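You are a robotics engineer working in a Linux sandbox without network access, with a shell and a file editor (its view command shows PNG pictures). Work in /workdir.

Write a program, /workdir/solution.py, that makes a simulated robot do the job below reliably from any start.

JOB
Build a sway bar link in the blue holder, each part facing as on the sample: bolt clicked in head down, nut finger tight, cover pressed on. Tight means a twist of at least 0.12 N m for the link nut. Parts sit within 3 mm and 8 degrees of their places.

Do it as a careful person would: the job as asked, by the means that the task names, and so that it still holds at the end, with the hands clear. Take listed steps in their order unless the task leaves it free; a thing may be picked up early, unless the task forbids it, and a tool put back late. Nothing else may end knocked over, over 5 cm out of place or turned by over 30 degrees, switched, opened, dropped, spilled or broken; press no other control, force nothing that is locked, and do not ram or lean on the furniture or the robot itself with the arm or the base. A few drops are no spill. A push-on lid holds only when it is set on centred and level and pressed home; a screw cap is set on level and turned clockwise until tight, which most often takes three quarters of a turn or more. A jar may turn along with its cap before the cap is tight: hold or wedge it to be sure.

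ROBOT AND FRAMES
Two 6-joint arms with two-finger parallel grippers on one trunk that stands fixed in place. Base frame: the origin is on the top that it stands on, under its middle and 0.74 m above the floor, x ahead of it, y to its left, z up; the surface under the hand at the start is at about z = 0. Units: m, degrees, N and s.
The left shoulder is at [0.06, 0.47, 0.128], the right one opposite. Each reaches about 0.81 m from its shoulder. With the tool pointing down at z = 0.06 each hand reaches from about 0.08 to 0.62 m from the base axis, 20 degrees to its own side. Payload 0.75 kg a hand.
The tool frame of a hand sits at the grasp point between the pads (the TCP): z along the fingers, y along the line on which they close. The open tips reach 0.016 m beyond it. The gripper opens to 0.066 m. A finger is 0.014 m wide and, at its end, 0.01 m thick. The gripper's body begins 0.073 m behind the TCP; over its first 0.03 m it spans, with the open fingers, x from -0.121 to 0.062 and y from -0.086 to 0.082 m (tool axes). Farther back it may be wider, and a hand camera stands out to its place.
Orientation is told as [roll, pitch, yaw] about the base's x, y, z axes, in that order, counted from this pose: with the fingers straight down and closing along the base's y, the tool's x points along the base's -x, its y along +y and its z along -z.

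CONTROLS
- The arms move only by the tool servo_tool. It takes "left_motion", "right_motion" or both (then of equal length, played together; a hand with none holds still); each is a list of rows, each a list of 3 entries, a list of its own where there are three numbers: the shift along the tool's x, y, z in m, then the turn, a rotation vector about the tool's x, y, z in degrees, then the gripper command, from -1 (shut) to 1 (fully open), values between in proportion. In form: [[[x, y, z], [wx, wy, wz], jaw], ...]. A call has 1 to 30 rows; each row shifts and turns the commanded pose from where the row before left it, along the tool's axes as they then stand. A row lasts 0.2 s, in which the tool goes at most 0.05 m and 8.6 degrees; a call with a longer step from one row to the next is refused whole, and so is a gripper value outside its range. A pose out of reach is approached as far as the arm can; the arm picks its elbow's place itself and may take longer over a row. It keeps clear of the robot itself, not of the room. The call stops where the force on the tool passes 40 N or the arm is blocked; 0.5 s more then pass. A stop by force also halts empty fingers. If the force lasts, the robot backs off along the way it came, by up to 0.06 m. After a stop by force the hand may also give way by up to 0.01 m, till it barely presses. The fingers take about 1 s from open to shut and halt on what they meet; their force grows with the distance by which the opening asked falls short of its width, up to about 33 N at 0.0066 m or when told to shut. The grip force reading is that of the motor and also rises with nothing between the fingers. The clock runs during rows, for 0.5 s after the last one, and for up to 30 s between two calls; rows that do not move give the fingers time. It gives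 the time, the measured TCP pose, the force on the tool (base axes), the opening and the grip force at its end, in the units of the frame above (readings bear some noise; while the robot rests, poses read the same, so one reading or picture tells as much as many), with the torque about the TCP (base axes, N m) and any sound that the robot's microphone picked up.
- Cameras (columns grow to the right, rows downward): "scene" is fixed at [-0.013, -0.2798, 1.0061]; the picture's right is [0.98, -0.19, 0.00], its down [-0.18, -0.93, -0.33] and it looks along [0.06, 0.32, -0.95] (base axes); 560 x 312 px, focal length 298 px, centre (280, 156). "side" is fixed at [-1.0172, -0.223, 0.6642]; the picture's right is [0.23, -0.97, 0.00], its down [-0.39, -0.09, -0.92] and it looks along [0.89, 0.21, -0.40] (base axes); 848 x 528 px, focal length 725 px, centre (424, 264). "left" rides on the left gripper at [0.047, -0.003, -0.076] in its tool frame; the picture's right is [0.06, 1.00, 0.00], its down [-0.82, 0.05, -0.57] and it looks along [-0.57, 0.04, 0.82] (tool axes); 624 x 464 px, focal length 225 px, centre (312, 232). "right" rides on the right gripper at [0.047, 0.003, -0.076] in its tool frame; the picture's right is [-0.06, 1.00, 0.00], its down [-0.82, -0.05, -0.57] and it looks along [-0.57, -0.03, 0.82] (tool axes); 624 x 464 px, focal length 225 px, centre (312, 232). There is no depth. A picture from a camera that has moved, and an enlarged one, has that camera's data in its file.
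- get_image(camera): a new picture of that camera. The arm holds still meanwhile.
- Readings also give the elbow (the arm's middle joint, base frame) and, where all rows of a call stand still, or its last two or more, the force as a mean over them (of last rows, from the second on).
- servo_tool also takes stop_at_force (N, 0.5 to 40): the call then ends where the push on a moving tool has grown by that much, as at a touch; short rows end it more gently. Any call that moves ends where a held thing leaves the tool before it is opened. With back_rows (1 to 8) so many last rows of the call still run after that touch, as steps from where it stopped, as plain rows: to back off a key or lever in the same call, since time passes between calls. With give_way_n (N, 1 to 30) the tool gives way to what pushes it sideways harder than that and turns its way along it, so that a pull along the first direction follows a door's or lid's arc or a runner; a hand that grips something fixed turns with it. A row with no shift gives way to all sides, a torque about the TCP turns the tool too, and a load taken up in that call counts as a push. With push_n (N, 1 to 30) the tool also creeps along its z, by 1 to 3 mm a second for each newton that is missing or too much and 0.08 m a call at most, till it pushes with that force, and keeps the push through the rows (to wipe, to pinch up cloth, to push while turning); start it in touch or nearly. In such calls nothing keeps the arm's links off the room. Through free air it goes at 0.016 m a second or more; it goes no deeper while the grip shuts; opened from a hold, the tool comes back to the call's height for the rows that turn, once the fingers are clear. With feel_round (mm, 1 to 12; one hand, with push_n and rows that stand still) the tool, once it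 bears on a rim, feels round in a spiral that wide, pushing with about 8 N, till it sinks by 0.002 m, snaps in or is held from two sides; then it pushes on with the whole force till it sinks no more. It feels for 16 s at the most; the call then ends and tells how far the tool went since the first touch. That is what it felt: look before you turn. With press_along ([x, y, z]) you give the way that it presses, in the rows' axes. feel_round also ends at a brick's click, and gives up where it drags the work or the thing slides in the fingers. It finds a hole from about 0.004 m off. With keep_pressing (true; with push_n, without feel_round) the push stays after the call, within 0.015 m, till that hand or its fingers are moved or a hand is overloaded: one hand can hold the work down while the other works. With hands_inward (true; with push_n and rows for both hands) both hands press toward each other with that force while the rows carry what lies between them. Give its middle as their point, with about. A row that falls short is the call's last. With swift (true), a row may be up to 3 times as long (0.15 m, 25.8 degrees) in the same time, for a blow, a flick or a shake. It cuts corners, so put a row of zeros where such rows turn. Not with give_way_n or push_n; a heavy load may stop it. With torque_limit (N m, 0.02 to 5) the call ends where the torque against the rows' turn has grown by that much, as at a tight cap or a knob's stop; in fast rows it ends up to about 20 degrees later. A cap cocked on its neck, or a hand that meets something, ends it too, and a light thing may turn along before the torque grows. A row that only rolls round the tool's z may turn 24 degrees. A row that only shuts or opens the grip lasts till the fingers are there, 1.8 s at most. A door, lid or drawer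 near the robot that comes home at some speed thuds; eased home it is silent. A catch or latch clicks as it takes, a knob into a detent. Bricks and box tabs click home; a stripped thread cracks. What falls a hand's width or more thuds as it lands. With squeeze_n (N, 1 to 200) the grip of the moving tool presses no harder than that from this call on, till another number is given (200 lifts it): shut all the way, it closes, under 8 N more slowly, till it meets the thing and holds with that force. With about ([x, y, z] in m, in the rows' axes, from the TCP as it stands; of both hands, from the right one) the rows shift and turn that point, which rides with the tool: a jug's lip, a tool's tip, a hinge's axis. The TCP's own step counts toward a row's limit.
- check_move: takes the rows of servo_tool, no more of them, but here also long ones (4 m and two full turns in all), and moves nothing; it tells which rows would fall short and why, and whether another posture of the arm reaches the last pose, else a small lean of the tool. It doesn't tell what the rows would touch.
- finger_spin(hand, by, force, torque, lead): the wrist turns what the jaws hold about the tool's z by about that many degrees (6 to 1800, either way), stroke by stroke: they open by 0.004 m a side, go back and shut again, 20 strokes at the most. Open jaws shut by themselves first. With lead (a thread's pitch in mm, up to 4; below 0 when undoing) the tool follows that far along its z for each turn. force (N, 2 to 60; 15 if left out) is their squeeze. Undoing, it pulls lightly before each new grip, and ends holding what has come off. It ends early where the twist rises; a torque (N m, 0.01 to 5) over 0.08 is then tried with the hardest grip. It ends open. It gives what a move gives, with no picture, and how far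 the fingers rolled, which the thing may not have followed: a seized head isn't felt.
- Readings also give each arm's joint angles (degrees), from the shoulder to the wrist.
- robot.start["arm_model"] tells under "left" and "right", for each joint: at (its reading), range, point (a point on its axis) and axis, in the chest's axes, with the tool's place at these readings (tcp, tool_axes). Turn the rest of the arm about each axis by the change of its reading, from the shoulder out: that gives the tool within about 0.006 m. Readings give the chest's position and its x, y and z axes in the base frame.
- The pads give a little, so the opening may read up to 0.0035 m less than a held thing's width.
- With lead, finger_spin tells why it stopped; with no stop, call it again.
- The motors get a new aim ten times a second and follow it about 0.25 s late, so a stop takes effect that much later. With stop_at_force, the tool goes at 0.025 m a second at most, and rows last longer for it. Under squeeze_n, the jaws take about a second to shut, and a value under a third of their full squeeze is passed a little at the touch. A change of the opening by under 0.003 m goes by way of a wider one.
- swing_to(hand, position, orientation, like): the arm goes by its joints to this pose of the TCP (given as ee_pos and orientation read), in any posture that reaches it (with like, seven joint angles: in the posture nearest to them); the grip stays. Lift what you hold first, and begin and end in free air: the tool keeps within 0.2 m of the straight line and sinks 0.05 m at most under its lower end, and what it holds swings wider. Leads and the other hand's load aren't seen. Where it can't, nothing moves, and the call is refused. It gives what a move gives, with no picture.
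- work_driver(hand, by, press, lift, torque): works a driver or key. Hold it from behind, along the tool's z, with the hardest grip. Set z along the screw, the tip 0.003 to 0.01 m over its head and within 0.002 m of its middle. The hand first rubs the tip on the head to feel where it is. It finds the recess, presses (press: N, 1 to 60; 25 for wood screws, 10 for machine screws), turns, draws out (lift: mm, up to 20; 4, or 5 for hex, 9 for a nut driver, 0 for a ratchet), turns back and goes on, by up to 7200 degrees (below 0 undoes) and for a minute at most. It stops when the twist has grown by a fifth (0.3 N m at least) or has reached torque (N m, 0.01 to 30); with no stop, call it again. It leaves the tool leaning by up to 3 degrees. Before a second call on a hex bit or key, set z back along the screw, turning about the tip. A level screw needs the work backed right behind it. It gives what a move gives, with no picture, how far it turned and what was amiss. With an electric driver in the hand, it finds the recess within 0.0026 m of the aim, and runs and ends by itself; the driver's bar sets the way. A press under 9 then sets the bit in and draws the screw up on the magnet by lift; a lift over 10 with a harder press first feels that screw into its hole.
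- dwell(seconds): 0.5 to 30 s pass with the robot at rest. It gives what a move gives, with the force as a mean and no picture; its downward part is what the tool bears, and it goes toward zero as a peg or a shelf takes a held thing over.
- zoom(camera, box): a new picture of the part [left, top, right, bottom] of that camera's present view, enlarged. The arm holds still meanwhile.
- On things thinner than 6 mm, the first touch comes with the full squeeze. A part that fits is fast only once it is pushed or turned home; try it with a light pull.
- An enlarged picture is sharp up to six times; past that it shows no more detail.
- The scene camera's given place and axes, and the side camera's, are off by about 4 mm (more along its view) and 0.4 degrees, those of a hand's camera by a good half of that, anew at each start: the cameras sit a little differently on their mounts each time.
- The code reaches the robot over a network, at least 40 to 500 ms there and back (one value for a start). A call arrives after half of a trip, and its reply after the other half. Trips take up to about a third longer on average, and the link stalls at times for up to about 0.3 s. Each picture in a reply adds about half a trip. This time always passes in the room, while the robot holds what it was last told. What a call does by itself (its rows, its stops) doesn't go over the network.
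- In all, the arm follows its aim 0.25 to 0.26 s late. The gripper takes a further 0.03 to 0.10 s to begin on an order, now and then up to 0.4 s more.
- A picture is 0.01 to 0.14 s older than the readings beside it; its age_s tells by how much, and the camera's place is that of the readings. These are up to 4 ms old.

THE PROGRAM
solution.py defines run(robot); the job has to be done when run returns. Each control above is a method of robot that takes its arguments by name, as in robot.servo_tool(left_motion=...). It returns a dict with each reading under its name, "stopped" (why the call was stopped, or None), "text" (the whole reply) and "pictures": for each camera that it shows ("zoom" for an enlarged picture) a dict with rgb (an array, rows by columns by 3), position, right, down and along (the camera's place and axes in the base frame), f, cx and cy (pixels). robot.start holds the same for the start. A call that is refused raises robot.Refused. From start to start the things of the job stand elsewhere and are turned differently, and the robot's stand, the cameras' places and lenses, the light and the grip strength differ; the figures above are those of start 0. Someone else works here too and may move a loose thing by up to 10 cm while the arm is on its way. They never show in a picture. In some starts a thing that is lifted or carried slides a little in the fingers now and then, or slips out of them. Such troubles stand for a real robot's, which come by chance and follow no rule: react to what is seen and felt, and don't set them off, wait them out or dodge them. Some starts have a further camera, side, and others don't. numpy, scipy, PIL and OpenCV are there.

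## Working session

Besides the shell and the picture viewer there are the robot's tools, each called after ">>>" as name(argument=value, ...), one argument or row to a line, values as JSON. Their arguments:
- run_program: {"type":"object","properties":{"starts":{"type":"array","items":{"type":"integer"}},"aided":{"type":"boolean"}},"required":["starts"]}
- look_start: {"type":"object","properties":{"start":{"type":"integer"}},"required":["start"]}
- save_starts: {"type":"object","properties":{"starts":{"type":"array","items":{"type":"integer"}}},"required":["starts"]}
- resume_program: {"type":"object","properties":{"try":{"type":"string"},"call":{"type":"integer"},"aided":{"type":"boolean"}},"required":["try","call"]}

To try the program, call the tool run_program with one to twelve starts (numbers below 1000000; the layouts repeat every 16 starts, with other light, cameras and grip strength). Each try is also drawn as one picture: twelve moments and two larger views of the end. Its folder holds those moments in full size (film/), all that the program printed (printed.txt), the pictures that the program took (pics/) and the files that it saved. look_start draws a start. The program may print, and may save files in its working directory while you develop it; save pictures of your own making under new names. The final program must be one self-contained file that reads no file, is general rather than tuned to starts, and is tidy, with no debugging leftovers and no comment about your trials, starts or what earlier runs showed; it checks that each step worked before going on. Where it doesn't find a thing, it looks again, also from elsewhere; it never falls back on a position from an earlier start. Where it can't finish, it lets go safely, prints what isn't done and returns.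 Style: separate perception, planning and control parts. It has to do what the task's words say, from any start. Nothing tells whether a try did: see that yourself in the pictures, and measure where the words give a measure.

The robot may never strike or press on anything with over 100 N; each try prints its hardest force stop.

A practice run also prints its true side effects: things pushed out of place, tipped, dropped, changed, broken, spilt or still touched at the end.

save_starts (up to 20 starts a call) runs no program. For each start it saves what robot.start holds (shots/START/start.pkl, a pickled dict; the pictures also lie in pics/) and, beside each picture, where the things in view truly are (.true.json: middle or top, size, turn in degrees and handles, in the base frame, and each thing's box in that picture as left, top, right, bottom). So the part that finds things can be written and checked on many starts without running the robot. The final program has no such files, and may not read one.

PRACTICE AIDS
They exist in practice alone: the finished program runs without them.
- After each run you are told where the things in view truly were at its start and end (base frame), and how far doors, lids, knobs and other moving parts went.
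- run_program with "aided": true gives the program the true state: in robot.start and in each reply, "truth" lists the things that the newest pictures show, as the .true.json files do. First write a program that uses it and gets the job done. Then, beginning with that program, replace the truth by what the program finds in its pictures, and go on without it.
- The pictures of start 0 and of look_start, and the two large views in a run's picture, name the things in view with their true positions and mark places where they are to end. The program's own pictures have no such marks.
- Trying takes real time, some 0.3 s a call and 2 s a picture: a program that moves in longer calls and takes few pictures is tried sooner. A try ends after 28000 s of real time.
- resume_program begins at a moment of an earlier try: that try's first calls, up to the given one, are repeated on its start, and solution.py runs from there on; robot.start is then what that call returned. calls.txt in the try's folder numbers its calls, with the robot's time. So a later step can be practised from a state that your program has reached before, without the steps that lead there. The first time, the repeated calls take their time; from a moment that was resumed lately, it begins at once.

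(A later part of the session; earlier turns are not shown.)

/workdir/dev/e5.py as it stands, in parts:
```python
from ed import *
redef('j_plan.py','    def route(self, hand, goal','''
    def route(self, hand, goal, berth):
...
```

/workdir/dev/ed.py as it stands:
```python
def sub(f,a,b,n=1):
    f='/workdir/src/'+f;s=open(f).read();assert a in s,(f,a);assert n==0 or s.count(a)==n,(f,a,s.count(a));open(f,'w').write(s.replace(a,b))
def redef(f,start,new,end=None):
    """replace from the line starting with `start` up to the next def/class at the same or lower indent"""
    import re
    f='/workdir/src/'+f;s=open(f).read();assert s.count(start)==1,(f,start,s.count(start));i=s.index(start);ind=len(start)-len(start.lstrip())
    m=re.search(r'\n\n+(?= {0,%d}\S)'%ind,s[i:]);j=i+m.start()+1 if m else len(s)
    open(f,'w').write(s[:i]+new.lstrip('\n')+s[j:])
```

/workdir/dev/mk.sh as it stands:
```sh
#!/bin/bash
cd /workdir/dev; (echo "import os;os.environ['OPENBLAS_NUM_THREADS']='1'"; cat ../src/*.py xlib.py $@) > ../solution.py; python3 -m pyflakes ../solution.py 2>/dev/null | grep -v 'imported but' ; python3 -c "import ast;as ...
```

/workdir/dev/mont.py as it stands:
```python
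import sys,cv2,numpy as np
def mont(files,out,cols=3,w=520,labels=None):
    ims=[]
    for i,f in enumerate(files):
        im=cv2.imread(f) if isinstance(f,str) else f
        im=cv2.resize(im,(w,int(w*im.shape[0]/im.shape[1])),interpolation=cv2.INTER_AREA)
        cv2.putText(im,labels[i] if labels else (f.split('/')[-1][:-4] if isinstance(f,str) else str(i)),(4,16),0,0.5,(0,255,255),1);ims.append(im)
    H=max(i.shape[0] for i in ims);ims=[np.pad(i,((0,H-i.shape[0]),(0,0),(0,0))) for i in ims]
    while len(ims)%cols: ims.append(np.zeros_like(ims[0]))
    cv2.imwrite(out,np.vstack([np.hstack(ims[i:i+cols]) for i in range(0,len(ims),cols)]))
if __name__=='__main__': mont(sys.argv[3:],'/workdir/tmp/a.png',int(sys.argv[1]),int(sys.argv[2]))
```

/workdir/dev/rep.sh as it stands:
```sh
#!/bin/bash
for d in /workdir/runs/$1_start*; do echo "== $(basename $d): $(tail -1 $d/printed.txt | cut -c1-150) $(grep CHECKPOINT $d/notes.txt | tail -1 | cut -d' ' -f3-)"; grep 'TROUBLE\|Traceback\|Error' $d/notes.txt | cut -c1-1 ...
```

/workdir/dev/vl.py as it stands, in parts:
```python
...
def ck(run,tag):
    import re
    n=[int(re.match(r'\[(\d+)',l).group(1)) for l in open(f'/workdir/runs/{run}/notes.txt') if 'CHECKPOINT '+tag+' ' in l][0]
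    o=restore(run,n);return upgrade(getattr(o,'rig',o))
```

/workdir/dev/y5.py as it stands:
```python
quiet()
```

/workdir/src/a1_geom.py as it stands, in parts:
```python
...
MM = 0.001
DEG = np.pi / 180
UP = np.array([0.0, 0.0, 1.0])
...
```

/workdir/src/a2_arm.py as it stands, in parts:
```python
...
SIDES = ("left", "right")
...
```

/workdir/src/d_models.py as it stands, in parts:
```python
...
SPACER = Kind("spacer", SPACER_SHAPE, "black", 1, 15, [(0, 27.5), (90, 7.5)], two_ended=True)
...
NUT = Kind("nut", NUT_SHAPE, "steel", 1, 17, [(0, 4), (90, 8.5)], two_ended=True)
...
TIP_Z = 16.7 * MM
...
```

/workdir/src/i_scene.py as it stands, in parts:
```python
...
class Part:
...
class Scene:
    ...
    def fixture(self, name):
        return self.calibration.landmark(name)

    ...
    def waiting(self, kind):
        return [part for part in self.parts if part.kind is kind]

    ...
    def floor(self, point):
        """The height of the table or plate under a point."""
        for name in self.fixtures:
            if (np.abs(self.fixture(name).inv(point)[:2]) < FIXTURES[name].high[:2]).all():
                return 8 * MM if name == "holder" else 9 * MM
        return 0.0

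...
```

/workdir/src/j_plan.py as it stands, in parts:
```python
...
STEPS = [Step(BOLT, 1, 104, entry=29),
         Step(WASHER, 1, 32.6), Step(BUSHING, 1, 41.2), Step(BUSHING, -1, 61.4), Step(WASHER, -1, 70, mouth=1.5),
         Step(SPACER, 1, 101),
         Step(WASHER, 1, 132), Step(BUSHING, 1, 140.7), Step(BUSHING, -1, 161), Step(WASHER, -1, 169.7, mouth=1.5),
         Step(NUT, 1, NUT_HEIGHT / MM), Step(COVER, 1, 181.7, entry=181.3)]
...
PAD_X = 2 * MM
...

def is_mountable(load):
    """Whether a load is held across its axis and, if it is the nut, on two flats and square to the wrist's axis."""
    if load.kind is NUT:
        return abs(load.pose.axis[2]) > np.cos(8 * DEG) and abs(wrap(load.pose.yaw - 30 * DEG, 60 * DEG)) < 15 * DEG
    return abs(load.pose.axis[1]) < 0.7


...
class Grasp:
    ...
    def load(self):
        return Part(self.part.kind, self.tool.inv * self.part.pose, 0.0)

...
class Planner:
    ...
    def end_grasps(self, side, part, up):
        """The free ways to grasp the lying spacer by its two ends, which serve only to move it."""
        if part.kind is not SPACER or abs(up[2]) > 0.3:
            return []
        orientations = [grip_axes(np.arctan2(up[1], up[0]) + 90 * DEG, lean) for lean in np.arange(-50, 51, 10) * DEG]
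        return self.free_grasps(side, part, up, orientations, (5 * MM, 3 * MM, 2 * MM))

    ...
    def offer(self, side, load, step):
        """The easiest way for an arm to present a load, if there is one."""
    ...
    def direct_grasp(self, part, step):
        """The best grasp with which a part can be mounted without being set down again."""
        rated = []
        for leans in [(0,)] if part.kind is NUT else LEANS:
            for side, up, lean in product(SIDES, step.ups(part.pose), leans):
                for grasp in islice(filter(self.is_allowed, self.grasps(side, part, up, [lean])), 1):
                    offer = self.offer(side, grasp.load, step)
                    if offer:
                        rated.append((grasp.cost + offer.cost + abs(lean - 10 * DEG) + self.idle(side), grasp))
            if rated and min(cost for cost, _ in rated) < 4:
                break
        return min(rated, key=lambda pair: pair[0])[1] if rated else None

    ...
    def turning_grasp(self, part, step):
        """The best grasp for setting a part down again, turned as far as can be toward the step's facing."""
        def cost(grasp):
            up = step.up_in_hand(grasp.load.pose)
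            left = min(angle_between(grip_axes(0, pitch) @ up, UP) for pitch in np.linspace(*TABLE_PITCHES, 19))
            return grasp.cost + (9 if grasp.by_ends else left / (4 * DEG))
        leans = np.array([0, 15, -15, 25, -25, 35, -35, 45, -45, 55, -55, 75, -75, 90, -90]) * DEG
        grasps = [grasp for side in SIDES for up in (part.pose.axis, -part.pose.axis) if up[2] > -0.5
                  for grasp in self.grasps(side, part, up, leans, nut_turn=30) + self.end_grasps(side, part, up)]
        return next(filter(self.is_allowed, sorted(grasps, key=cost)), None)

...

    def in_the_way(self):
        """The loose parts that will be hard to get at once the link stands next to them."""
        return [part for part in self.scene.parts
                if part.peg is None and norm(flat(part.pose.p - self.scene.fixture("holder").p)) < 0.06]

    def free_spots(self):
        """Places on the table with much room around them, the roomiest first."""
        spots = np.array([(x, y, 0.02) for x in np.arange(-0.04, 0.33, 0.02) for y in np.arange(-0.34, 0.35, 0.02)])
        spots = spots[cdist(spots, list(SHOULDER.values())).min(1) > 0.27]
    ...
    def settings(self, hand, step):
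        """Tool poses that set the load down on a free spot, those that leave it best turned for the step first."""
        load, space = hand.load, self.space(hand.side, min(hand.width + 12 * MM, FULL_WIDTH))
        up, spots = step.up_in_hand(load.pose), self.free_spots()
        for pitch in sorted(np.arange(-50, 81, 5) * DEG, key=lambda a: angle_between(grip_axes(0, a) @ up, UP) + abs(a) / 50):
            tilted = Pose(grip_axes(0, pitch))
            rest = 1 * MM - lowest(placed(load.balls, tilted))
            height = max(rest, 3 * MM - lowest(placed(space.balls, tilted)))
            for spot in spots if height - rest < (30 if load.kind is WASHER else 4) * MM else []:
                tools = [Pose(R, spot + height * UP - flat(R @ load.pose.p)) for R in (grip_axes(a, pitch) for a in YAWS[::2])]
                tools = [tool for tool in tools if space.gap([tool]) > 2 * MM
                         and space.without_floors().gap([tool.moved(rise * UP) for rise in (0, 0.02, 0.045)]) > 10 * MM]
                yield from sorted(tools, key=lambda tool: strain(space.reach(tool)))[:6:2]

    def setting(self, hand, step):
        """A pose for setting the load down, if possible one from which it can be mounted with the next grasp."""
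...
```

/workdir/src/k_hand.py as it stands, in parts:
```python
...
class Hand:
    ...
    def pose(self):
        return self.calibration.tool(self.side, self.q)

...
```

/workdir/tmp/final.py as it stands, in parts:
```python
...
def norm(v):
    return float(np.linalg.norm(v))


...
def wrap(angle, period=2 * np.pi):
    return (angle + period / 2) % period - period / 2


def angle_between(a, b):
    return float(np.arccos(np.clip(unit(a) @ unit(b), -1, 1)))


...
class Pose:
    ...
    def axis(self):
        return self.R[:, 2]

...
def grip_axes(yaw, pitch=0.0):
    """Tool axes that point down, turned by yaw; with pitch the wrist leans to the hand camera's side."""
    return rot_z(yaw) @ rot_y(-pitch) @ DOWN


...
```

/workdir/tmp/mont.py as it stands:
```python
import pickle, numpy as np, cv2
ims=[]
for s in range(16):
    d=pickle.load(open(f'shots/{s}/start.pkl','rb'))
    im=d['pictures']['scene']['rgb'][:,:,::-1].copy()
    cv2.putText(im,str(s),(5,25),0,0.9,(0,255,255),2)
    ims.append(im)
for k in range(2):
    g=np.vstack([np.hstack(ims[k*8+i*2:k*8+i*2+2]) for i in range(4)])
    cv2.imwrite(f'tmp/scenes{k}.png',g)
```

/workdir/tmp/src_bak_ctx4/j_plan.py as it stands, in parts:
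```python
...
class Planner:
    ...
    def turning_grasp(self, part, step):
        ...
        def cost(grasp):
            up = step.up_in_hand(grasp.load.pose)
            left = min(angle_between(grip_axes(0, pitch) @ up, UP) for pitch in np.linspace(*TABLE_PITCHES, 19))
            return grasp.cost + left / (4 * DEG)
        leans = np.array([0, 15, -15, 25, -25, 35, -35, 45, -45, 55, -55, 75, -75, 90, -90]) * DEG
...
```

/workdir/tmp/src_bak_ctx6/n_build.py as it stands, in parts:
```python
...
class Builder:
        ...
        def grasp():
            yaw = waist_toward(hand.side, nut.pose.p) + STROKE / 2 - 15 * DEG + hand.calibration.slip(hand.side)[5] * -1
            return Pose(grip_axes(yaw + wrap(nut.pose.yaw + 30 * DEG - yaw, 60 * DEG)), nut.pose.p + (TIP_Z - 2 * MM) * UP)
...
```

```bash
cd /workdir/dev; cat > t16.py <<'E'
from vl import *
run='058_start172';rig=ck(run,'step 0');S=rig.scene;P=rig.planner;H=S.fixture('holder');print(H.p*1000,H.yaw/DEG)
for h in rig.hands.values(): h.may_reach=lambda poses:True
part=S.waiting(SPACER)[0];print(part.pose.p*1000,part.pose.axis,S.floor(part.pose.p))
def show(g): 
    print(g and (g.side,round(g.cost,1),round(g.clearance*1000),round(g.bite*1000,1),g.R[:,2].round(2),g.by_ends))
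t=time.time();show(P.direct_grasp(part,STEPS[5]));print(time.time()-t);show(P.turning_grasp(part,STEPS[5]));print(time.time()-t)
for side in SIDES:
  for up in (part.pose.axis,-part.pose.axis):
    for g in P.end_grasps(side,part,up)[:2]: show(g)
E
python3 t16.py
```

```text
[121.37  48.52   0.  ] -0.5104126940830109
[56.9  58.8   8.48] [ 0.96 -0.27  0.01] 0.0
('left', np.float64(2.5), 7, np.float64(3.4), array([-0.61,  0.17, -0.77]), np.False_)
1.441162347793579
('left', np.float64(3.0), 7, np.float64(3.6), array([-0.55,  0.16, -0.82]), np.False_)
2.3426826000213623
('left', np.float64(3.4), 2, np.float64(8.0), array([-0.09, -0.33, -0.94]), np.True_)
('left', np.float64(3.4), 3, np.float64(8.0), array([-0.09, -0.33, -0.94]), np.True_)
('left', np.float64(2.2), 5, np.float64(8.0), array([-0.09, -0.33, -0.94]), np.True_)
('left', np.float64(2.5), 3, np.float64(8.0), array([-0.09, -0.33, -0.94]), np.True_)
('right', np.float64(2.5), 5, np.float64(8.0), array([-0.05, -0.17, -0.98]), np.True_)
('right', np.float64(2.8), 3, np.float64(8.0), array([-0.05, -0.17, -0.98]), np.True_)
```

```bash
cd /workdir/runs; for d in 057_start158 057_start159 057_start160 057_start161 057_start162 057_start163 058_start16? 058_start17?; do s=${d##*start}; echo "== $d L$((s%16)) $(grep -m1 -h 'examined spacer' $d/notes.txt | sed 's/.*->//' | cut -c1-50)"; grep -h "TAKE.*None\|SET DOWN" $d/notes.txt | sed 's/None //; s/clearance/cl/; s/axis//; s/TAKE //' | cut -c1-75 | paste -sd'|' | sed 's/  */ /g'; done
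```

```text
== 057_start158 L14  [138.28 -12.58  35.99] [0.   0.01 1.  ] [(0.53, 1
[49] spacer left cost 1.4 cl 7 bite 8.0 [-0. -0.01 -1. ]|[60] SET DOWN [280.54 39.37 30.74] [ 0. 0. -1.] tilt 1.0362727588981375|[144] bushing left cost 2.3 cl 7 bite 7.0 [ 0.06 -0.16 -0.98]|[262] spacer right cost 0.5 cl 7 bite 8.0 [ 0.07 0.15 -0.99]|[467] bushing left cost 0.8 cl 7 bite 6.0 [-0.13 0.22 -0.97]|[822] cover right cost 0.6 cl 7 bite 4.0 [ 0.1 0.15 -0.98]
== 057_start159 L15  [ 47.43 341.37   7.46] [-1.    0.07 -0.  ] [(0.68
[117] bushing left cost 0.7 cl 7 bite 7.0 [-0.05 -0.16 -0.99]|[232] spacer left cost 1.0 cl 3 bite 8.0 [ 0.05 0.64 -0.77]|[240] SET DOWN [258.01 103.56 29.2 ] [ 0. 0. -1.] tilt 89.99815552647382|[249] spacer left cost 1.1 cl 7 bite 4.3 [-0.58 -0.3 -0.75]|[336] bushing left cost 1.9 cl 7 bite 7.0 [ 0.14 -0.11 -0.98]|[743] cover right cost 0.7 cl 7 bite 4.0 [-0.06 0.16 -0.99]
== 057_start160 L0  [ 97.27 -28.71  38.05] [0.   0.01 1.  ] [(0.67, 1
[49] spacer right cost 1.1 cl 7 bite 8.0 [-0. -0.01 -1. ]|[60] SET DOWN [200.26 1.61 29.27] [ 0. 0. -1.] tilt 0.5737655515672578|[156] bushing right cost 0.7 cl 7 bite 7.0 [-0. 0.17 -0.99]|[258] spacer right cost 0.5 cl 7 bite 8.0 [ 0.05 0.15 -0.99]|[324] bushing left cost 2.0 cl 7 bite 7.0 [ 0.25 -0.6 -0.76]|[776] cover right cost 1.9 cl 7 bite 3.0 [-0.11 -0.49 -0.86]
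== 057_start161 L1  [160.86 -87.22  27.82] [0.   0.01 1.  ] [(0.64, 0
[267] bushing left cost 0.5 cl 7 bite 7.0 [ 0.06 0.25 -0.97]|[377] spacer left cost 0.6 cl 7 bite 8.0 [-0.02 -0.18 -0.98]|[454] bushing right cost 0.7 cl 7 bite 7.0 [-0.06 0.16 -0.99]
== 057_start162 L2  [199.28 362.16  27.25] [0. 0. 1.] [(0.58, 0), (0.
[51] cover left cost 1.5 cl 7 bite 4.0 [-0.26 0.05 -0.97]|[59] SET DOWN [ -3.31 157.23 20.72] [ 0.2 0.17 -0.97] tilt 0.2602059877|[160] bushing left cost 3.7 cl 7 bite 7.0 [-0.18 -0.09 -0.98]|[255] spacer left cost 1.8 cl 7 bite 8.0 [-0.02 0.17 -0.98]|[349] bushing left cost 0.6 cl 7 bite 7.0 [ 0.02 -0.18 -0.98]|[706] cover left cost 0.7 cl 7 bite 4.0 [-0.04 -0.18 -0.98]
== 057_start163 L3  [  -5.58 -196.27   26.94] [0.   0.01 1.  ] [(0.67
[117] bushing left cost 0.7 cl 7 bite 7.0 [ 0.17 -0.05 -0.98]|[230] spacer right cost 0.6 cl 7 bite 8.0 [-0.05 0.16 -0.99]|[307] bushing right cost 2.2 cl 7 bite 6.9 [ 0.05 -0.16 -0.99]|[662] cover left cost 2.4 cl 7 bite 4.0 [ 0.15 0.09 -0.98]
== 058_start164 L4  [ 274.45 -334.73   27.1 ] [0.01 0.   1.  ] [(0.68
[140] bushing right cost 0.5 cl 7 bite 7.0 [-0.04 0.17 -0.99]|[255] spacer right cost 0.5 cl 7 bite 8.0 [ 0.14 0.09 -0.99]|[328] bushing left cost 0.4 cl 7 bite 6.1 [-0.5 0.28 -0.82]|[336] SET DOWN [266.81 5.76 21.28] [-0.66 -0.56 -0.5 ] tilt 84.92905356|[345] bushing right cost 2.2 cl 7 bite 6.3 [ 0.28 0.44 -0.86]|[710] cover left cost 3.5 cl 7 bite 4.0 [-0.05 0.25 -0.97]
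== 058_start165 L5  [198.27 -60.75   9.02] [ 1.   -0.03  0.03] [(0.64
[128] bushing left cost 1.6 cl 7 bite 7.0 [-0.31 -0.04 -0.95]|[320] spacer left cost 1.9 cl 7 bite 4.6 [-0.47 0.01 -0.88]|[396] bushing right cost 0.8 cl 7 bite 7.0 [ 0.17 -0.03 -0.98]|[766] cover right cost 0.6 cl 7 bite 4.0 [ 0. 0.17 -0.99]
== 058_start166 L6  [135.34  19.88  35.9 ] [0.   0.01 1.  ] [(0.49, 0
[49] spacer left cost 2.0 cl 7 bite 8.0 [-0. -0.01 -1. ]|[59] SET DOWN [260.31 78.25 27.96] [ 0. 0. -1.] tilt 0.5424710784217891|[279] bushing left cost 2.5 cl 7 bite 7.0 [ 0.06 0.26 -0.96]|[410] spacer left cost 0.5 cl 7 bite 8.0 [ 0.07 -0.15 -0.99]|[487] bushing right cost 0.5 cl 7 bite 7.0 [-0.01 0.17 -0.98]|[858] cover right cost 0.6 cl 7 bite 4.0 [-0.11 0.13 -0.98]
== 058_start167 L7  [221.79 -79.9   27.97] [0.   0.01 1.  ] [(0.67, 1
[52] bushing right cost 2.0 cl 7 bite 7.0 [-0.25 0.06 -0.97]|[62] SET DOWN [255.93 22.95 20.04] [ 0.2 -0.17 -0.97] tilt 0.2263482235|[189] bushing right cost 0.6 cl 7 bite 7.0 [ 0.06 0.16 -0.99]|[317] spacer right cost 0.8 cl 7 bite 8.0 [ 0.17 0.03 -0.99]|[429] bushing left cost 0.7 cl 7 bite 7.0 [ 0.08 -0.29 -0.95]|[859] cover right cost 0.5 cl 7 bite 4.0 [ 0.04 0.17 -0.98]
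== 058_start168 L8  [286.09  70.1   28.58] [-0.   -0.01  1.  ] [(0.6,
[128] bushing left cost 0.6 cl 7 bite 7.0 [ 0.05 -0.17 -0.98]|[233] spacer left cost 0.6 cl 7 bite 8.0 [-0.02 -0.17 -0.99]|[313] bushing left cost 0.5 cl 7 bite 7.0 [ 0.08 -0.15 -0.99]|[656] cover right cost 1.6 cl 7 bite 4.0 [ 0.34 0.03 -0.94]
== 058_start169 L9  [218.21 -94.98  28.4 ] [0.   0.01 1.  ] [(0.68, 1
[157] bushing right cost 0.7 cl 7 bite 7.0 [ 0.07 0.16 -0.98]|[272] spacer right cost 0.5 cl 7 bite 8.0 [ 0.07 0.15 -0.99]|[340] bushing left cost 1.0 cl 7 bite 6.5 [-0.57 -0.02 -0.82]|[357] SET DOWN [248.67 43.25 22.94] [-0.81 -0.3 -0.5 ] tilt 83.02940788|[366] bushing right cost 0.9 cl 7 bite 7.0 [ 0.28 0.1 -0.95]|[702] cover right cost 1.1 cl 7 bite 4.0 [ 0.08 0.15 -0.99]
== 058_start170 L10  [195.79  43.73  27.21] [0.   0.01 1.  ] [(0.65, 1
[51] bushing left cost 2.6 cl 7 bite 7.0 [-0. -0. -1.]|[61] SET DOWN [ 19.44 178.43 19.97] [ 0. 0. -1.] tilt 0.5195828320925515|[133] bushing left cost 0.5 cl 7 bite 7.0 [-0.01 -0.17 -0.98]|[226] spacer left cost 0.8 cl 7 bite 8.0 [-0.09 -0.16 -0.98]|[299] bushing left cost 0.5 cl 7 bite 6.5 [-0.29 0.5 -0.82]|[316] SET DOWN [ 11.84 176.72 21.2 ] [ 0.81 0.3 -0.5 ] tilt 85.03477886|[325] bushing left cost 1.2 cl 7 bite 7.0 [-0.47 -0.17 -0.87]|[680] cover left cost 0.5 cl 7 bite 4.0 [ 0.07 -0.16 -0.99]
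== 058_start171 L11  [120.46  59.85  26.8 ] [-0.  0.  1.] [(0.56, 0), 
[129] bushing right cost 0.5 cl 7 bite 7.0 [ 0.07 0.16 -0.98]|[240] spacer right cost 0.6 cl 7 bite 8.0 [ 0.03 0.17 -0.99]|[304] bushing right cost 0.6 cl 7 bite 7.0 [ 0.04 0.17 -0.98]|[667] cover right cost 0.3 cl 7 bite 3.6 [ 0.1 -0.24 -0.97]
== 058_start172 L12  [ 72.74 222.46  36.12] [-0.06  0.04  1.  ] [(0.16
[141] bushing left cost 0.5 cl 7 bite 7.0 [ 0.1 -0.14 -0.98]|[272] spacer left cost 5.8 cl 4 bite 2.4 [-0.09 -0.33 -0.94]
== 058_start173 L13  [141.1  -93.93  35.9 ] [0.   0.01 1.  ] [(0.54, 1
[49] spacer right cost 0.9 cl 7 bite 8.0 [-0. -0.01 -1. ]|[58] SET DOWN [220.68 -78.78 28.16] [ 0. 0. -1.] tilt 0.4923596673424452|[141] bushing right cost 0.7 cl 7 bite 7.0 [-0.05 0.17 -0.98]|[250] spacer right cost 0.5 cl 7 bite 8.0 [ 0.02 0.16 -0.99]|[399] bushing right cost 0.9 cl 7 bite 6.6 [-0.06 -0.49 -0.87]|[751] cover right cost 0.6 cl 7 bite 4.0 [ 0.04 0.17 -0.99]
```

```bash
cd /workdir/dev; cat > e6.py <<'E'
from ed import *
redef('j_plan.py','def is_mountable(load):','''
def is_shallow(load, least):
    """Whether a load lies across the fingers with its axis less than so far back from their tips."""
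    (x, _, z), (across, _, along) = load.pose.p, load.pose.axis
    return abs(across) > 0.7 and TIP_Z - z - (PAD_X - x) * along / across < least


def is_mountable(load):
    """Whether a load is held well across its axis and, if it is the nut, on two flats and square to the wrist's axis."""
    if load.kind is NUT:
        return abs(load.pose.axis[2]) > np.cos(8 * DEG) and abs(wrap(load.pose.yaw - 30 * DEG, 60 * DEG)) < 15 * DEG
    return abs(load.pose.axis[1]) < 0.7 and not is_shallow(load, 0.5 * MM)
''')
sub('j_plan.py','''                    offer = self.offer(side, grasp.load, step)
                    if offer:
''','''                    offer = not is_shallow(grasp.load, 3 * MM) and self.offer(side, grasp.load, step)
                    if offer:
''')
sub('j_plan.py','''        """The best grasp for setting a part down again, turned as far as can be toward the step's facing."""
        def cost(grasp):
''','''        """The best grasp for setting a part down again, turned as far as can be toward the step's facing; the spacer,
        which may as well lie as stand, only has to be held safely."""
        def cost(grasp):
            if part.kind is SPACER:
                return grasp.cost + 2 * grasp.by_ends + max(0.0, 5 * MM - grasp.bite) / (0.5 * MM)
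''')
sub('j_plan.py','return grasp.cost + (9 if grasp.by_ends else left / (4 * DEG))','return grasp.cost + left / (4 * DEG)')
redef('j_plan.py','    def in_the_way(self):','''
    def in_the_way(self):
        """The loose parts that will be hard to get at once the link stands next to them."""
        def distance(part):
            ends = part.pose(np.outer([-0.6, 0.6], part.kind.half * UP))
            return np.linalg.norm((ends - self.scene.fixture("holder").p)[:, :2], axis=1).min()
        return [part for part in self.scene.parts if part.peg is None and distance(part) < 0.06]
''')
sub('j_plan.py','''        for pitch in sorted(np.arange(-50, 81, 5) * DEG, key=lambda a: angle_between(grip_axes(0, a) @ up, UP) + abs(a) / 50):
''','''
        def cost(pitch):
            tilt = angle_between(grip_axes(0, pitch) @ up, UP)
            return (min(tilt, abs(tilt - 90 * DEG) + 4 * DEG) if load.kind is SPACER else tilt) + abs(pitch) / 50

        for pitch in sorted(np.arange(-50, 81, 5) * DEG, key=cost):
''')
E
python3 e6.py; cat > t16.py <<'E'
from vl import *
def show(g): print('   ',g and (g.side,round(g.cost,1),round(g.clearance*1000),round(g.bite*1000,1),g.R[:,2].round(2),g.by_ends))
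for run,tag in (('058_start172','step 0'),('058_start172','step 5'),('058_start165','step 0'),('058_start165','step 5'),('057_start159','step 5'),('058_start173','bearings')):
    rig=ck(run,tag);S=rig.scene;P=rig.planner;H=S.fixture('holder');print(run,tag,[p.kind.name for p in P.in_the_way()])
    for h in rig.hands.values(): h.may_reach=lambda poses:True
    part=S.waiting(SPACER)[0]
    show(P.direct_grasp(part,STEPS[5]));g=P.turning_grasp(part,STEPS[5]);show(g)
    if g:
        h=rig.hands[g.side];h.load=g.load;h.width=g.width;S.parts.remove(part);t=P.setting(h,STEPS[5]);po=t*h.load.pose;print('    set',t.p*1000,t.axis,po.axis);h.load=None
        show(P.direct_grasp(Part(SPACER,po,0.0),STEPS[5]))
E
python3 t16.py
```

```text
058_start172 step 0 ['spacer']
    ('left', np.float64(2.5), 7, np.float64(3.4), array([-0.61,  0.17, -0.77]), np.False_)
    ('left', np.float64(2.2), 5, np.float64(8.0), array([-0.09, -0.33, -0.94]), np.True_)
    set [240.97  34.49  27.61] [ 0.  0. -1.] [0.99 0.17 0.  ]
    ('left', np.float64(1.9), 7, np.float64(3.2), array([ 0.64,  0.11, -0.76]), np.False_)
058_start172 step 5 ['spacer']
    None
    ('left', np.float64(5.4), 4, np.float64(2.4), array([-0.09, -0.33, -0.94]), np.False_)
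    set [241.74  50.15  23.25] [ 0.  0. -1.] [ 0.17 -0.98 -0.  ]
    ('left', np.float64(0.7), 7, np.float64(3.9), array([-0.09,  0.49, -0.87]), np.False_)
058_start165 step 0 []
    ('right', np.float64(1.7), 7, np.float64(4.7), array([ 0.53, -0.02, -0.85]), np.False_)
    ('right', np.float64(0.7), 7, np.float64(5.5), array([-0.23,  0.01, -0.97]), np.False_)
    set [ -18.41 -142.75   20.04] [ 0.13 -0.22 -0.97] [-0.5   0.87  0.  ]
    ('right', np.float64(2.0), 7, np.float64(3.7), array([-0.25,  0.43, -0.87]), np.False_)
058_start165 step 5 []
    ('left', np.float64(1.9), 7, np.float64(4.6), array([-0.47,  0.01, -0.88]), np.False_)
    ('right', np.float64(0.7), 7, np.float64(5.5), array([-0.23,  0.01, -0.97]), np.False_)
    set [ -18.41 -142.75   20.04] [ 0.13 -0.22 -0.97] [-0.5   0.87  0.  ]
    ('right', np.float64(2.0), 7, np.float64(3.7), array([-0.25,  0.43, -0.87]), np.False_)
057_start159 step 5 []
    None
    ('left', np.float64(0.9), 3, np.float64(8.0), array([ 0.05,  0.64, -0.77]), np.True_)
    set [257.63 104.11  25.8 ] [ 0.  0. -1.] [-0.86 -0.5  -0.  ]
    ('left', np.float64(1.1), 7, np.float64(3.5), array([-0.55, -0.32, -0.77]), np.False_)
058_start173 bearings ['spacer']
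    ('right', np.float64(1.1), 7, np.float64(8.0), array([-0.17,  0.03, -0.98]), np.False_)
    ('right', np.float64(0.9), 7, np.float64(8.0), array([ 0., -0., -1.]), np.False_)
    set [221.   -78.27  29.2 ] [ 0.  0. -1.] [-0. -0.  1.]
    ('right', np.float64(0.5), 7, np.float64(8.0), array([ 0.06,  0.16, -0.98]), np.False_)
```

```bash
cd /workdir/dev; ./mk.sh y5.py
```

```text
(no output)
```

>>> run_program(
  starts=[174,175,176,177,178,179,188,204],
)

```text
start 174: the program ran to its end; ended at 1269 s after 862 calls; force stops 0; side effects: none; picture: runs/059_start174/film.png
truly, at the start (base frame, m): dished washer middle [0.266, 0.187, 0.023], turned -51.0 degrees; red bushing middle [0.072, 0.319, 0.01], turned 166.0 degrees; red bushing middle [0.018, -0.165, 0.029], turned -101.0 degrees; dished washer middle [0.132, -0.255, 0.018], turned -101.0 degrees; black spacer middle [0.14, -0.015, 0.036], turned 151.0 degrees; dished washer middle [0.081, -0.178, 0.023], turned -101.0 degrees; red bushing middle [0.114, -0.071, 0.01], turned -174.0 degrees; red bushing middle [0.317, 0.227, 0.029], turned -51.0 degrees; dished washer middle [0.175, 0.197, 0.018], turned -51.0 degrees; long link bolt middle [0.277, 0.278, 0.091], turned -51.0 degrees; link nut middle [0.005, -0.229, 0.023], turned -101.0 degrees; yellow nut cover middle [0.222, -0.174, 0.009], turned 76.0 degrees; sample link middle [0.34, -0.09, 0.094], turned -90.0 degrees; sample sign middle [0.34, -0.215, 0.023], turned -90.0 degrees; bolt board middle [0.245, 0.214, 0.017], turned -51.0 degrees; nut board middle [0.074, -0.212, 0.013], turned -101.0 degrees
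truly, at the end (base frame, m): dished washer middle [0.12, 0.0, 0.032], turned -93.0 degrees; red bushing middle [0.12, 0.0, 0.141], turned -93.0 degrees; red bushing middle [0.12, 0.0, 0.161], turned -129.0 degrees; dished washer middle [0.12, 0.0, 0.17], turned -100.0 degrees; black spacer middle [0.12, 0.0, 0.101], turned 94.0 degrees; dished washer middle [0.12, -0.001, 0.132], turned -128.0 degrees; red bushing middle [0.12, 0.0, 0.041], turned 176.0 degrees; red bushing middle [0.119, 0.0, 0.062], turned -85.0 degrees; dished washer middle [0.119, 0.0, 0.07], turned -62.0 degrees; long link bolt middle [0.12, 0.0, 0.104], turned -90.0 degrees; link nut middle [0.12, 0.0, 0.178], turned 179.0 degrees; yellow nut cover middle [0.12, 0.0, 0.183], turned 100.0 degrees; washer fluid jug middle [0.54, -0.47, 0.135], turned -82.0 degrees; grease tube middle [0.54, 0.36, 0.075], turned -96.0 degrees; bolt board middle [0.245, 0.214, 0.017], turned -51.0 degrees; sample sign middle [0.34, -0.215, 0.023], turned -90.0 degrees
The link is built: bolt clicked in, nut tight, cover pressed on.

start 175: the program ran to its end; ended at 674 s after 440 calls; force stops 0; side effects: none; picture: runs/059_start175/film.png
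truly, at the start (base frame, m): dished washer middle [0.183, 0.255, 0.023], turned -94.0 degrees; red bushing middle [0.0, 0.246, 0.01], turned 46.0 degrees; red bushing middle [-0.019, -0.099, 0.029], turned -91.0 degrees; dished washer middle [0.11, -0.165, 0.018], turned -91.0 degrees; black spacer middle [0.05, 0.343, 0.008], turned 85.0 degrees; dished washer middle [0.046, -0.099, 0.023], turned -91.0 degrees; red bushing middle [0.264, -0.066, 0.01], turned -160.0 degrees; red bushing middle [0.248, 0.25, 0.029], turned -94.0 degrees; dished washer middle [0.124, 0.325, 0.018], turned -94.0 degrees; long link bolt middle [0.253, 0.315, 0.091], turned -94.0 degrees; link nut middle [-0.02, -0.164, 0.023], turned -91.0 degrees; yellow nut cover middle [-0.02, -0.27, 0.009], turned 90.0 degrees; washer fluid jug middle [0.54, -0.42, 0.135], turned -82.0 degrees; bolt board middle [0.186, 0.29, 0.017], turned -94.0 degrees; sample sign middle [0.34, -0.165, 0.023], turned -90.0 degrees; grease tube middle [0.54, 0.41, 0.075], turned -96.0 degrees
truly, at the end (base frame, m): dished washer middle [0.183, 0.255, 0.023], turned -94.0 degrees; red bushing middle [0.0, 0.246, 0.01], turned 46.0 degrees; red bushing middle [0.12, 0.05, 0.062], turned -56.0 degrees; dished washer middle [0.12, 0.05, 0.071], turned -91.0 degrees; black spacer middle [0.05, 0.343, 0.008], turned 85.0 degrees; dished washer middle [0.12, 0.05, 0.033], turned -75.0 degrees; red bushing middle [0.12, 0.049, 0.041], turned 144.0 degrees; red bushing middle [0.248, 0.25, 0.029], turned -94.0 degrees; dished washer middle [0.124, 0.325, 0.018], turned -94.0 degrees; long link bolt middle [0.12, 0.05, 0.104], turned -151.0 degrees; link nut middle [-0.02, -0.164, 0.023], turned -91.0 degrees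; yellow nut cover middle [-0.02, -0.27, 0.009], turned 90.0 degrees; washer fluid jug middle [0.54, -0.42, 0.135], turned -82.0 degrees; bolt board middle [0.186, 0.29, 0.017], turned -94.0 degrees; grease tube middle [0.54, 0.41, 0.075], turned -96.0 degrees; sample sign middle [0.34, -0.165, 0.023], turned -90.0 degrees
Trying again: neither hand can get at a spacer.
Trying again: neither hand can get at a spacer.
Trying again: neither hand can get at a spacer.
Trying again: neither hand can get at a spacer.
Trying again: neither hand can get at a spacer.
Trying again: neither hand can get at a spacer.
Trying again: neither hand can get at a spacer.
Trying again: neither hand can get at a spacer.
Trying again: neither hand can get at a spacer.
Stopped, because neither hand can get at a spacer. Not done: spacer, washer, bushing, bushing, washer, nut, cover

start 176: the program ran to its end; ended at 1192 s after 804 calls; force stops 0; side effects: none; picture: runs/059_start176/film.png
truly, at the start (base frame, m): dished washer middle [0.058, 0.124, 0.023], turned -73.0 degrees; red bushing middle [-0.071, 0.221, 0.014], turned -158.0 degrees; red bushing middle [0.008, -0.259, 0.029], turned -66.0 degrees; dished washer middle [0.153, -0.267, 0.018], turned -66.0 degrees; black spacer middle [0.097, -0.028, 0.036], turned 175.0 degrees; dished washer middle [0.068, -0.233, 0.023], turned -66.0 degrees; red bushing middle [0.056, -0.181, 0.01], turned 121.0 degrees; red bushing middle [0.12, 0.143, 0.029], turned -73.0 degrees; dished washer middle [-0.023, 0.167, 0.018], turned -73.0 degrees; long link bolt middle [0.101, 0.205, 0.091], turned -73.0 degrees; link nut middle [0.034, -0.319, 0.023], turned -66.0 degrees; yellow nut cover middle [0.074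, -0.344, 0.018], turned -62.0 degrees; washer fluid jug middle [0.49, -0.52, 0.135], turned -82.0 degrees; sample link middle [0.29, -0.14, 0.094], turned -90.0 degrees; sample sign middle [0.29, -0.265, 0.023], turned -90.0 degrees; grease tube middle [0.49, 0.31, 0.075], turned -96.0 degrees
truly, at the end (base frame, m): dished washer middle [0.07, -0.05, 0.132], turned -136.0 degrees; red bushing middle [0.07, -0.05, 0.141], turned -93.0 degrees; red bushing middle [0.071, -0.05, 0.062], turned -97.0 degrees; dished washer middle [0.07, -0.049, 0.07], turned -43.0 degrees; black spacer middle [0.071, -0.05, 0.101], turned -137.0 degrees; dished washer middle [0.07, -0.05, 0.032], turned -50.0 degrees; red bushing middle [0.07, -0.05, 0.041], turned 126.0 degrees; red bushing middle [0.07, -0.051, 0.161], turned 39.0 degrees; dished washer middle [0.071, -0.05, 0.17], turned 34.0 degrees; long link bolt middle [0.07, -0.05, 0.104], turned -90.0 degrees; link nut middle [0.07, -0.05, 0.178], turned -167.0 degrees; yellow nut cover middle [0.07, -0.05, 0.182], turned -6.0 degrees; washer fluid jug middle [0.49, -0.52, 0.135], turned -82.0 degrees; sample sign middle [0.29, -0.265, 0.023], turned -90.0 degrees; grease tube middle [0.49, 0.31, 0.075], turned -96.0 degrees; nut board middle [0.082, -0.264, 0.013], turned -66.0 degrees
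The link is built: bolt clicked in, nut tight, cover pressed on.

start 177: the program ran to its end; ended at 1037 s after 796 calls; force stops 0; side effects: none; picture: runs/059_start177/film.png
truly, at the start (base frame, m): dished washer middle [0.177, -0.175, 0.023], turned 97.0 degrees; red bushing middle [-0.013, -0.219, 0.01], turned -97.0 degrees; red bushing middle [0.151, 0.164, 0.029], turned 92.0 degrees; dished washer middle [0.018, 0.223, 0.018], turned 92.0 degrees; black spacer middle [0.151, -0.088, 0.028], turned 28.0 degrees; dished washer middle [0.086, 0.161, 0.023], turned 92.0 degrees; red bushing middle [0.008, 0.307, 0.01], turned 73.0 degrees; red bushing middle [0.112, -0.183, 0.029], turned 97.0 degrees; dished washer middle [0.249, -0.231, 0.018], turned 97.0 degrees; long link bolt middle [0.12, -0.248, 0.091], turned 97.0 degrees; link nut middle [0.148, 0.229, 0.023], turned 92.0 degrees; yellow nut cover middle [0.222, 0.051, 0.009], turned 139.0 degrees; bolt board middle [0.181, -0.21, 0.017], turned 97.0 degrees; nut board middle [0.084, 0.196, 0.013], turned 92.0 degrees
truly, at the end (base frame, m): dished washer middle [0.131, 0.0, 0.032], turned 126.0 degrees; red bushing middle [0.13, 0.0, 0.141], turned -139.0 degrees; red bushing middle [0.131, 0.0, 0.161], turned 74.0 degrees; dished washer middle [0.13, 0.0, 0.17], turned 102.0 degrees; black spacer middle [0.13, -0.001, 0.101], turned 32.0 degrees; dished washer middle [0.13, 0.0, 0.132], turned 67.0 degrees; red bushing middle [0.13, 0.001, 0.041], turned 38.0 degrees; red bushing middle [0.13, -0.001, 0.062], turned 95.0 degrees; dished washer middle [0.131, 0.0, 0.07], turned 130.0 degrees; long link bolt middle [0.13, 0.0, 0.104], turned 90.0 degrees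; link nut middle [0.13, 0.0, 0.178], turned 26.0 degrees; yellow nut cover middle [0.13, 0.0, 0.183], turned 146.0 degrees; bolt board middle [0.181, -0.211, 0.017], turned 97.0 degrees; nut board middle [0.084, 0.196, 0.013], turned 92.0 degrees
The link is built: bolt clicked in, nut tight, cover pressed on.

start 178: the program ran to its end; ended at 1214 s after 670 calls; force stops 0; side effects: none; picture: runs/059_start178/film.png
truly, at the start (base frame, m): dished washer middle [0.22, 0.199, 0.023], turned -91.0 degrees; red bushing middle [0.158, 0.321, 0.013], turned -36.0 degrees; red bushing middle [0.025, -0.16, 0.029], turned -89.0 degrees; dished washer middle [0.157, -0.222, 0.018], turned -89.0 degrees; black spacer middle [0.201, 0.361, 0.028], turned -152.0 degrees; dished washer middle [0.09, -0.158, 0.023], turned -89.0 degrees; red bushing middle [0.252, 0.042, 0.01], turned 127.0 degrees; red bushing middle [0.285, 0.198, 0.029], turned -91.0 degrees; dished washer middle [0.156, 0.266, 0.018], turned -91.0 degrees; long link bolt middle [0.286, 0.263, 0.091], turned -91.0 degrees; link nut middle [0.027, -0.225, 0.023], turned -89.0 degrees; yellow nut cover middle [0.149, 0.029, 0.017], turned -130.0 degrees; sample link middle [0.34, -0.04, 0.094], turned -90.0 degrees; sample sign middle [0.34, -0.165, 0.023], turned -90.0 degrees; bolt board middle [0.221, 0.234, 0.017], turned -91.0 degrees; nut board middle [0.091, -0.193, 0.013], turned -89.0 degrees
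truly, at the end (base frame, m): dished washer middle [0.119, 0.05, 0.132], turned -112.0 degrees; red bushing middle [0.12, 0.05, 0.041], turned 26.0 degrees; red bushing middle [0.12, 0.05, 0.062], turned -100.0 degrees; dished washer middle [0.12, 0.049, 0.07], turned -79.0 degrees; black spacer middle [0.12, 0.051, 0.101], turned -61.0 degrees; dished washer middle [0.12, 0.05, 0.033], turned -101.0 degrees; red bushing middle [0.119, 0.05, 0.141], turned 132.0 degrees; red bushing middle [0.12, 0.05, 0.162], turned -130.0 degrees; dished washer middle [0.12, 0.049, 0.17], turned -114.0 degrees; long link bolt middle [0.12, 0.05, 0.104], turned -150.0 degrees; link nut middle [0.12, 0.05, 0.178], turned -154.0 degrees; yellow nut cover middle [0.12, 0.05, 0.183], turned 124.0 degrees; washer fluid jug middle [0.54, -0.42, 0.135], turned -82.0 degrees; grease tube middle [0.54, 0.41, 0.075], turned -96.0 degrees; bolt board middle [0.221, 0.235, 0.017], turned -91.0 degrees; sample sign middle [0.34, -0.165, 0.023], turned -90.0 degrees
The link is built: bolt clicked in, nut tight, cover pressed on.

start 179: the program ran to its end; ended at 1121 s after 809 calls; force stops 0; side effects: none; picture: runs/059_start179/film.png
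truly, at the start (base frame, m): dished washer middle [0.197, -0.151, 0.023], turned 77.0 degrees; red bushing middle [0.153, -0.316, 0.01], turned -149.0 degrees; red bushing middle [0.251, 0.193, 0.029], turned 97.0 degrees; dished washer middle [0.115, 0.242, 0.018], turned 97.0 degrees; black spacer middle [-0.003, -0.195, 0.028], turned -174.0 degrees; dished washer middle [0.187, 0.185, 0.023], turned 97.0 degrees; red bushing middle [0.297, 0.276, 0.01], turned 24.0 degrees; red bushing middle [0.134, -0.137, 0.029], turned 77.0 degrees; dished washer middle [0.247, -0.228, 0.018], turned 77.0 degrees; long link bolt middle [0.12, -0.2, 0.091], turned 77.0 degrees; link nut middle [0.244, 0.257, 0.023], turned 97.0 degrees; yellow nut cover middle [0.031, 0.301, 0.009], turned -62.0 degrees; bolt board middle [0.19, -0.185, 0.017], turned 77.0 degrees; nut board middle [0.183, 0.22, 0.013], turned 97.0 degrees; sample link middle [-0.09, 0.09, 0.094], turned 90.0 degrees
truly, at the end (base frame, m): dished washer middle [0.13, 0.0, 0.032], turned 84.0 degrees; red bushing middle [0.13, 0.001, 0.041], turned 98.0 degrees; red bushing middle [0.13, 0.001, 0.161], turned 62.0 degrees; dished washer middle [0.13, 0.0, 0.17], turned 83.0 degrees; black spacer middle [0.13, 0.0, 0.101], turned 165.0 degrees; dished washer middle [0.13, 0.0, 0.132], turned 71.0 degrees; red bushing middle [0.13, 0.0, 0.141], turned -42.0 degrees; red bushing middle [0.13, 0.0, 0.062], turned 77.0 degrees; dished washer middle [0.13, 0.0, 0.07], turned 109.0 degrees; long link bolt middle [0.13, 0.0, 0.104], turned 90.0 degrees; link nut middle [0.13, 0.0, 0.178], turned 19.0 degrees; yellow nut cover middle [0.13, 0.0, 0.183], turned 58.0 degrees; nut board middle [0.182, 0.22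, 0.013], turned 97.0 degrees; bolt board middle [0.19, -0.185, 0.017], turned 77.0 degrees
Trying again: a cover is not where it was seen.
The link is built: bolt clicked in, nut tight, cover pressed on.

start 188: the program ran to its end; ended at 1369 s after 793 calls; force stops 0; side effects: none; picture: runs/059_start188/film.png
truly, at the start (base frame, m): dished washer middle [0.073, 0.175, 0.023], turned -70.0 degrees; red bushing middle [0.258, 0.123, 0.01], turned -98.0 degrees; red bushing middle [0.077, -0.154, 0.029], turned -76.0 degrees; dished washer middle [0.219, -0.187, 0.018], turned -76.0 degrees; black spacer middle [0.056, 0.061, 0.008], turned 74.0 degrees; dished washer middle [0.14, -0.139, 0.023], turned -76.0 degrees; red bushing middle [0.189, -0.185, 0.023], turned -99.0 degrees; red bushing middle [0.135, 0.197, 0.029], turned -70.0 degrees; dished washer middle [-0.01, 0.215, 0.018], turned -70.0 degrees; long link bolt middle [0.113, 0.258, 0.091], turned -70.0 degrees; link nut middle [0.093, -0.218, 0.023], turned -76.0 degrees; yellow nut cover middle [0.329, 0.107, 0.009], turned 10.0 degrees; sample link middle [0.34, -0.04, 0.094], turned -90.0 degrees; sample sign middle [0.34, -0.165, 0.023], turned -90.0 degrees; nut board middle [0.149, -0.173, 0.013], turned -76.0 degrees; grease tube middle [0.54, 0.41, 0.075], turned -96.0 degrees
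truly, at the end (base frame, m): dished washer middle [0.12, 0.05, 0.132], turned -83.0 degrees; red bushing middle [0.12, 0.049, 0.141], turned -124.0 degrees; red bushing middle [0.12, 0.05, 0.062], turned -76.0 degrees; dished washer middle [0.12, 0.049, 0.07], turned -66.0 degrees; black spacer middle [0.12, 0.05, 0.101], turned -127.0 degrees; dished washer middle [0.119, 0.05, 0.032], turned -32.0 degrees; red bushing middle [0.12, 0.05, 0.041], turned 170.0 degrees; red bushing middle [0.12, 0.05, 0.161], turned -88.0 degrees; dished washer middle [0.12, 0.049, 0.17], turned -59.0 degrees; long link bolt middle [0.12, 0.05, 0.104], turned -90.0 degrees; link nut middle [0.12, 0.05, 0.178], turned -102.0 degrees; yellow nut cover middle [0.12, 0.05, 0.183], turned -20.0 degrees; washer fluid jug middle [0.54, -0.42, 0.135], turned -82.0 degrees; grease tube middle [0.54, 0.41, 0.075], turned -96.0 degrees; sample sign middle [0.34, -0.165, 0.023], turned -90.0 degrees; nut board middle [0.149, -0.173, 0.013], turned -76.0 degrees
The link is built: bolt clicked in, nut tight, cover pressed on.

start 204: the program ran to its end; ended at 1239 s after 853 calls; force stops 0; side effects: none; picture: runs/059_start204/film.png
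truly, at the start (base frame, m): dished washer middle [0.073, 0.175, 0.023], turned -70.0 degrees; red bushing middle [0.258, 0.123, 0.01], turned -98.0 degrees; red bushing middle [0.077, -0.154, 0.029], turned -76.0 degrees; dished washer middle [0.219, -0.187, 0.018], turned -76.0 degrees; black spacer middle [0.056, 0.061, 0.008], turned 74.0 degrees; dished washer middle [0.14, -0.139, 0.023], turned -76.0 degrees; red bushing middle [0.189, -0.185, 0.023], turned -99.0 degrees; red bushing middle [0.135, 0.197, 0.029], turned -70.0 degrees; dished washer middle [-0.01, 0.215, 0.018], turned -70.0 degrees; long link bolt middle [0.113, 0.258, 0.091], turned -70.0 degrees; link nut middle [0.093, -0.218, 0.023], turned -76.0 degrees; yellow nut cover middle [0.329, 0.107, 0.009], turned 10.0 degrees; sample link middle [0.34, -0.04, 0.094], turned -90.0 degrees; sample sign middle [0.34, -0.165, 0.023], turned -90.0 degrees; nut board middle [0.149, -0.173, 0.013], turned -76.0 degrees; grease tube middle [0.54, 0.41, 0.075], turned -96.0 degrees
truly, at the end (base frame, m): dished washer middle [0.12, 0.05, 0.032], turned -80.0 degrees; red bushing middle [0.12, 0.05, 0.041], turned -143.0 degrees; red bushing middle [0.12, 0.05, 0.161], turned -109.0 degrees; dished washer middle [0.12, 0.05, 0.17], turned -69.0 degrees; black spacer middle [0.12, 0.05, 0.101], turned 122.0 degrees; dished washer middle [0.12, 0.049, 0.132], turned -50.0 degrees; red bushing middle [0.12, 0.05, 0.141], turned 165.0 degrees; red bushing middle [0.12, 0.05, 0.062], turned -94.0 degrees; dished washer middle [0.12, 0.05, 0.07], turned -52.0 degrees; long link bolt middle [0.12, 0.05, 0.104], turned -150.0 degrees; link nut middle [0.12, 0.05, 0.178], turned -105.0 degrees; yellow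 nut cover middle [0.12, 0.05, 0.183], turned -21.0 degrees; washer fluid jug middle [0.54, -0.42, 0.135], turned -82.0 degrees; grease tube middle [0.54, 0.41, 0.075], turned -96.0 degrees; sample sign middle [0.34, -0.165, 0.023], turned -90.0 degrees; nut board middle [0.149, -0.173, 0.013], turned -76.0 degrees
Trying again: the left arm was stopped: stopped in row 8 (left hand): the held thing left the tool; the commanded pose is now the measured one.
The link is built: bolt clicked in, nut tight, cover pressed on.
```

```bash
cd /workdir/dev; ./rep.sh 059
```

```text
== 059_start174: The link is built: bolt clicked in, nut tight, cover pressed on. held cover t=1222
== 059_start175: Stopped, because neither hand can get at a spacer. Not done: spacer, washer, bushing, bushing, washer, nut, cover step 5 t=490
[302] neither hand can get at a spacer
[317] neither hand can get at a spacer
[332] neither hand can get at a spacer
[347] neither hand can get at a spacer
[362] neither hand can get at a spacer
[377] neither hand can get at a spacer
== 059_start176: The link is built: bolt clicked in, nut tight, cover pressed on. held cover t=1137
== 059_start177: The link is built: bolt clicked in, nut tight, cover pressed on. held cover t=1005
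== 059_start178: The link is built: bolt clicked in, nut tight, cover pressed on. held cover t=1178
== 059_start179: The link is built: bolt clicked in, nut tight, cover pressed on. held cover t=1086
[647] a cover is not where it was seen
== 059_start188: The link is built: bolt clicked in, nut tight, cover pressed on. held cover t=1336
== 059_start204: The link is built: bolt clicked in, nut tight, cover pressed on. held cover t=1208
[58] the left arm was stopped: stopped in row 8 (left hand): the held thing left the tool; the commanded pose is now the measured one
```

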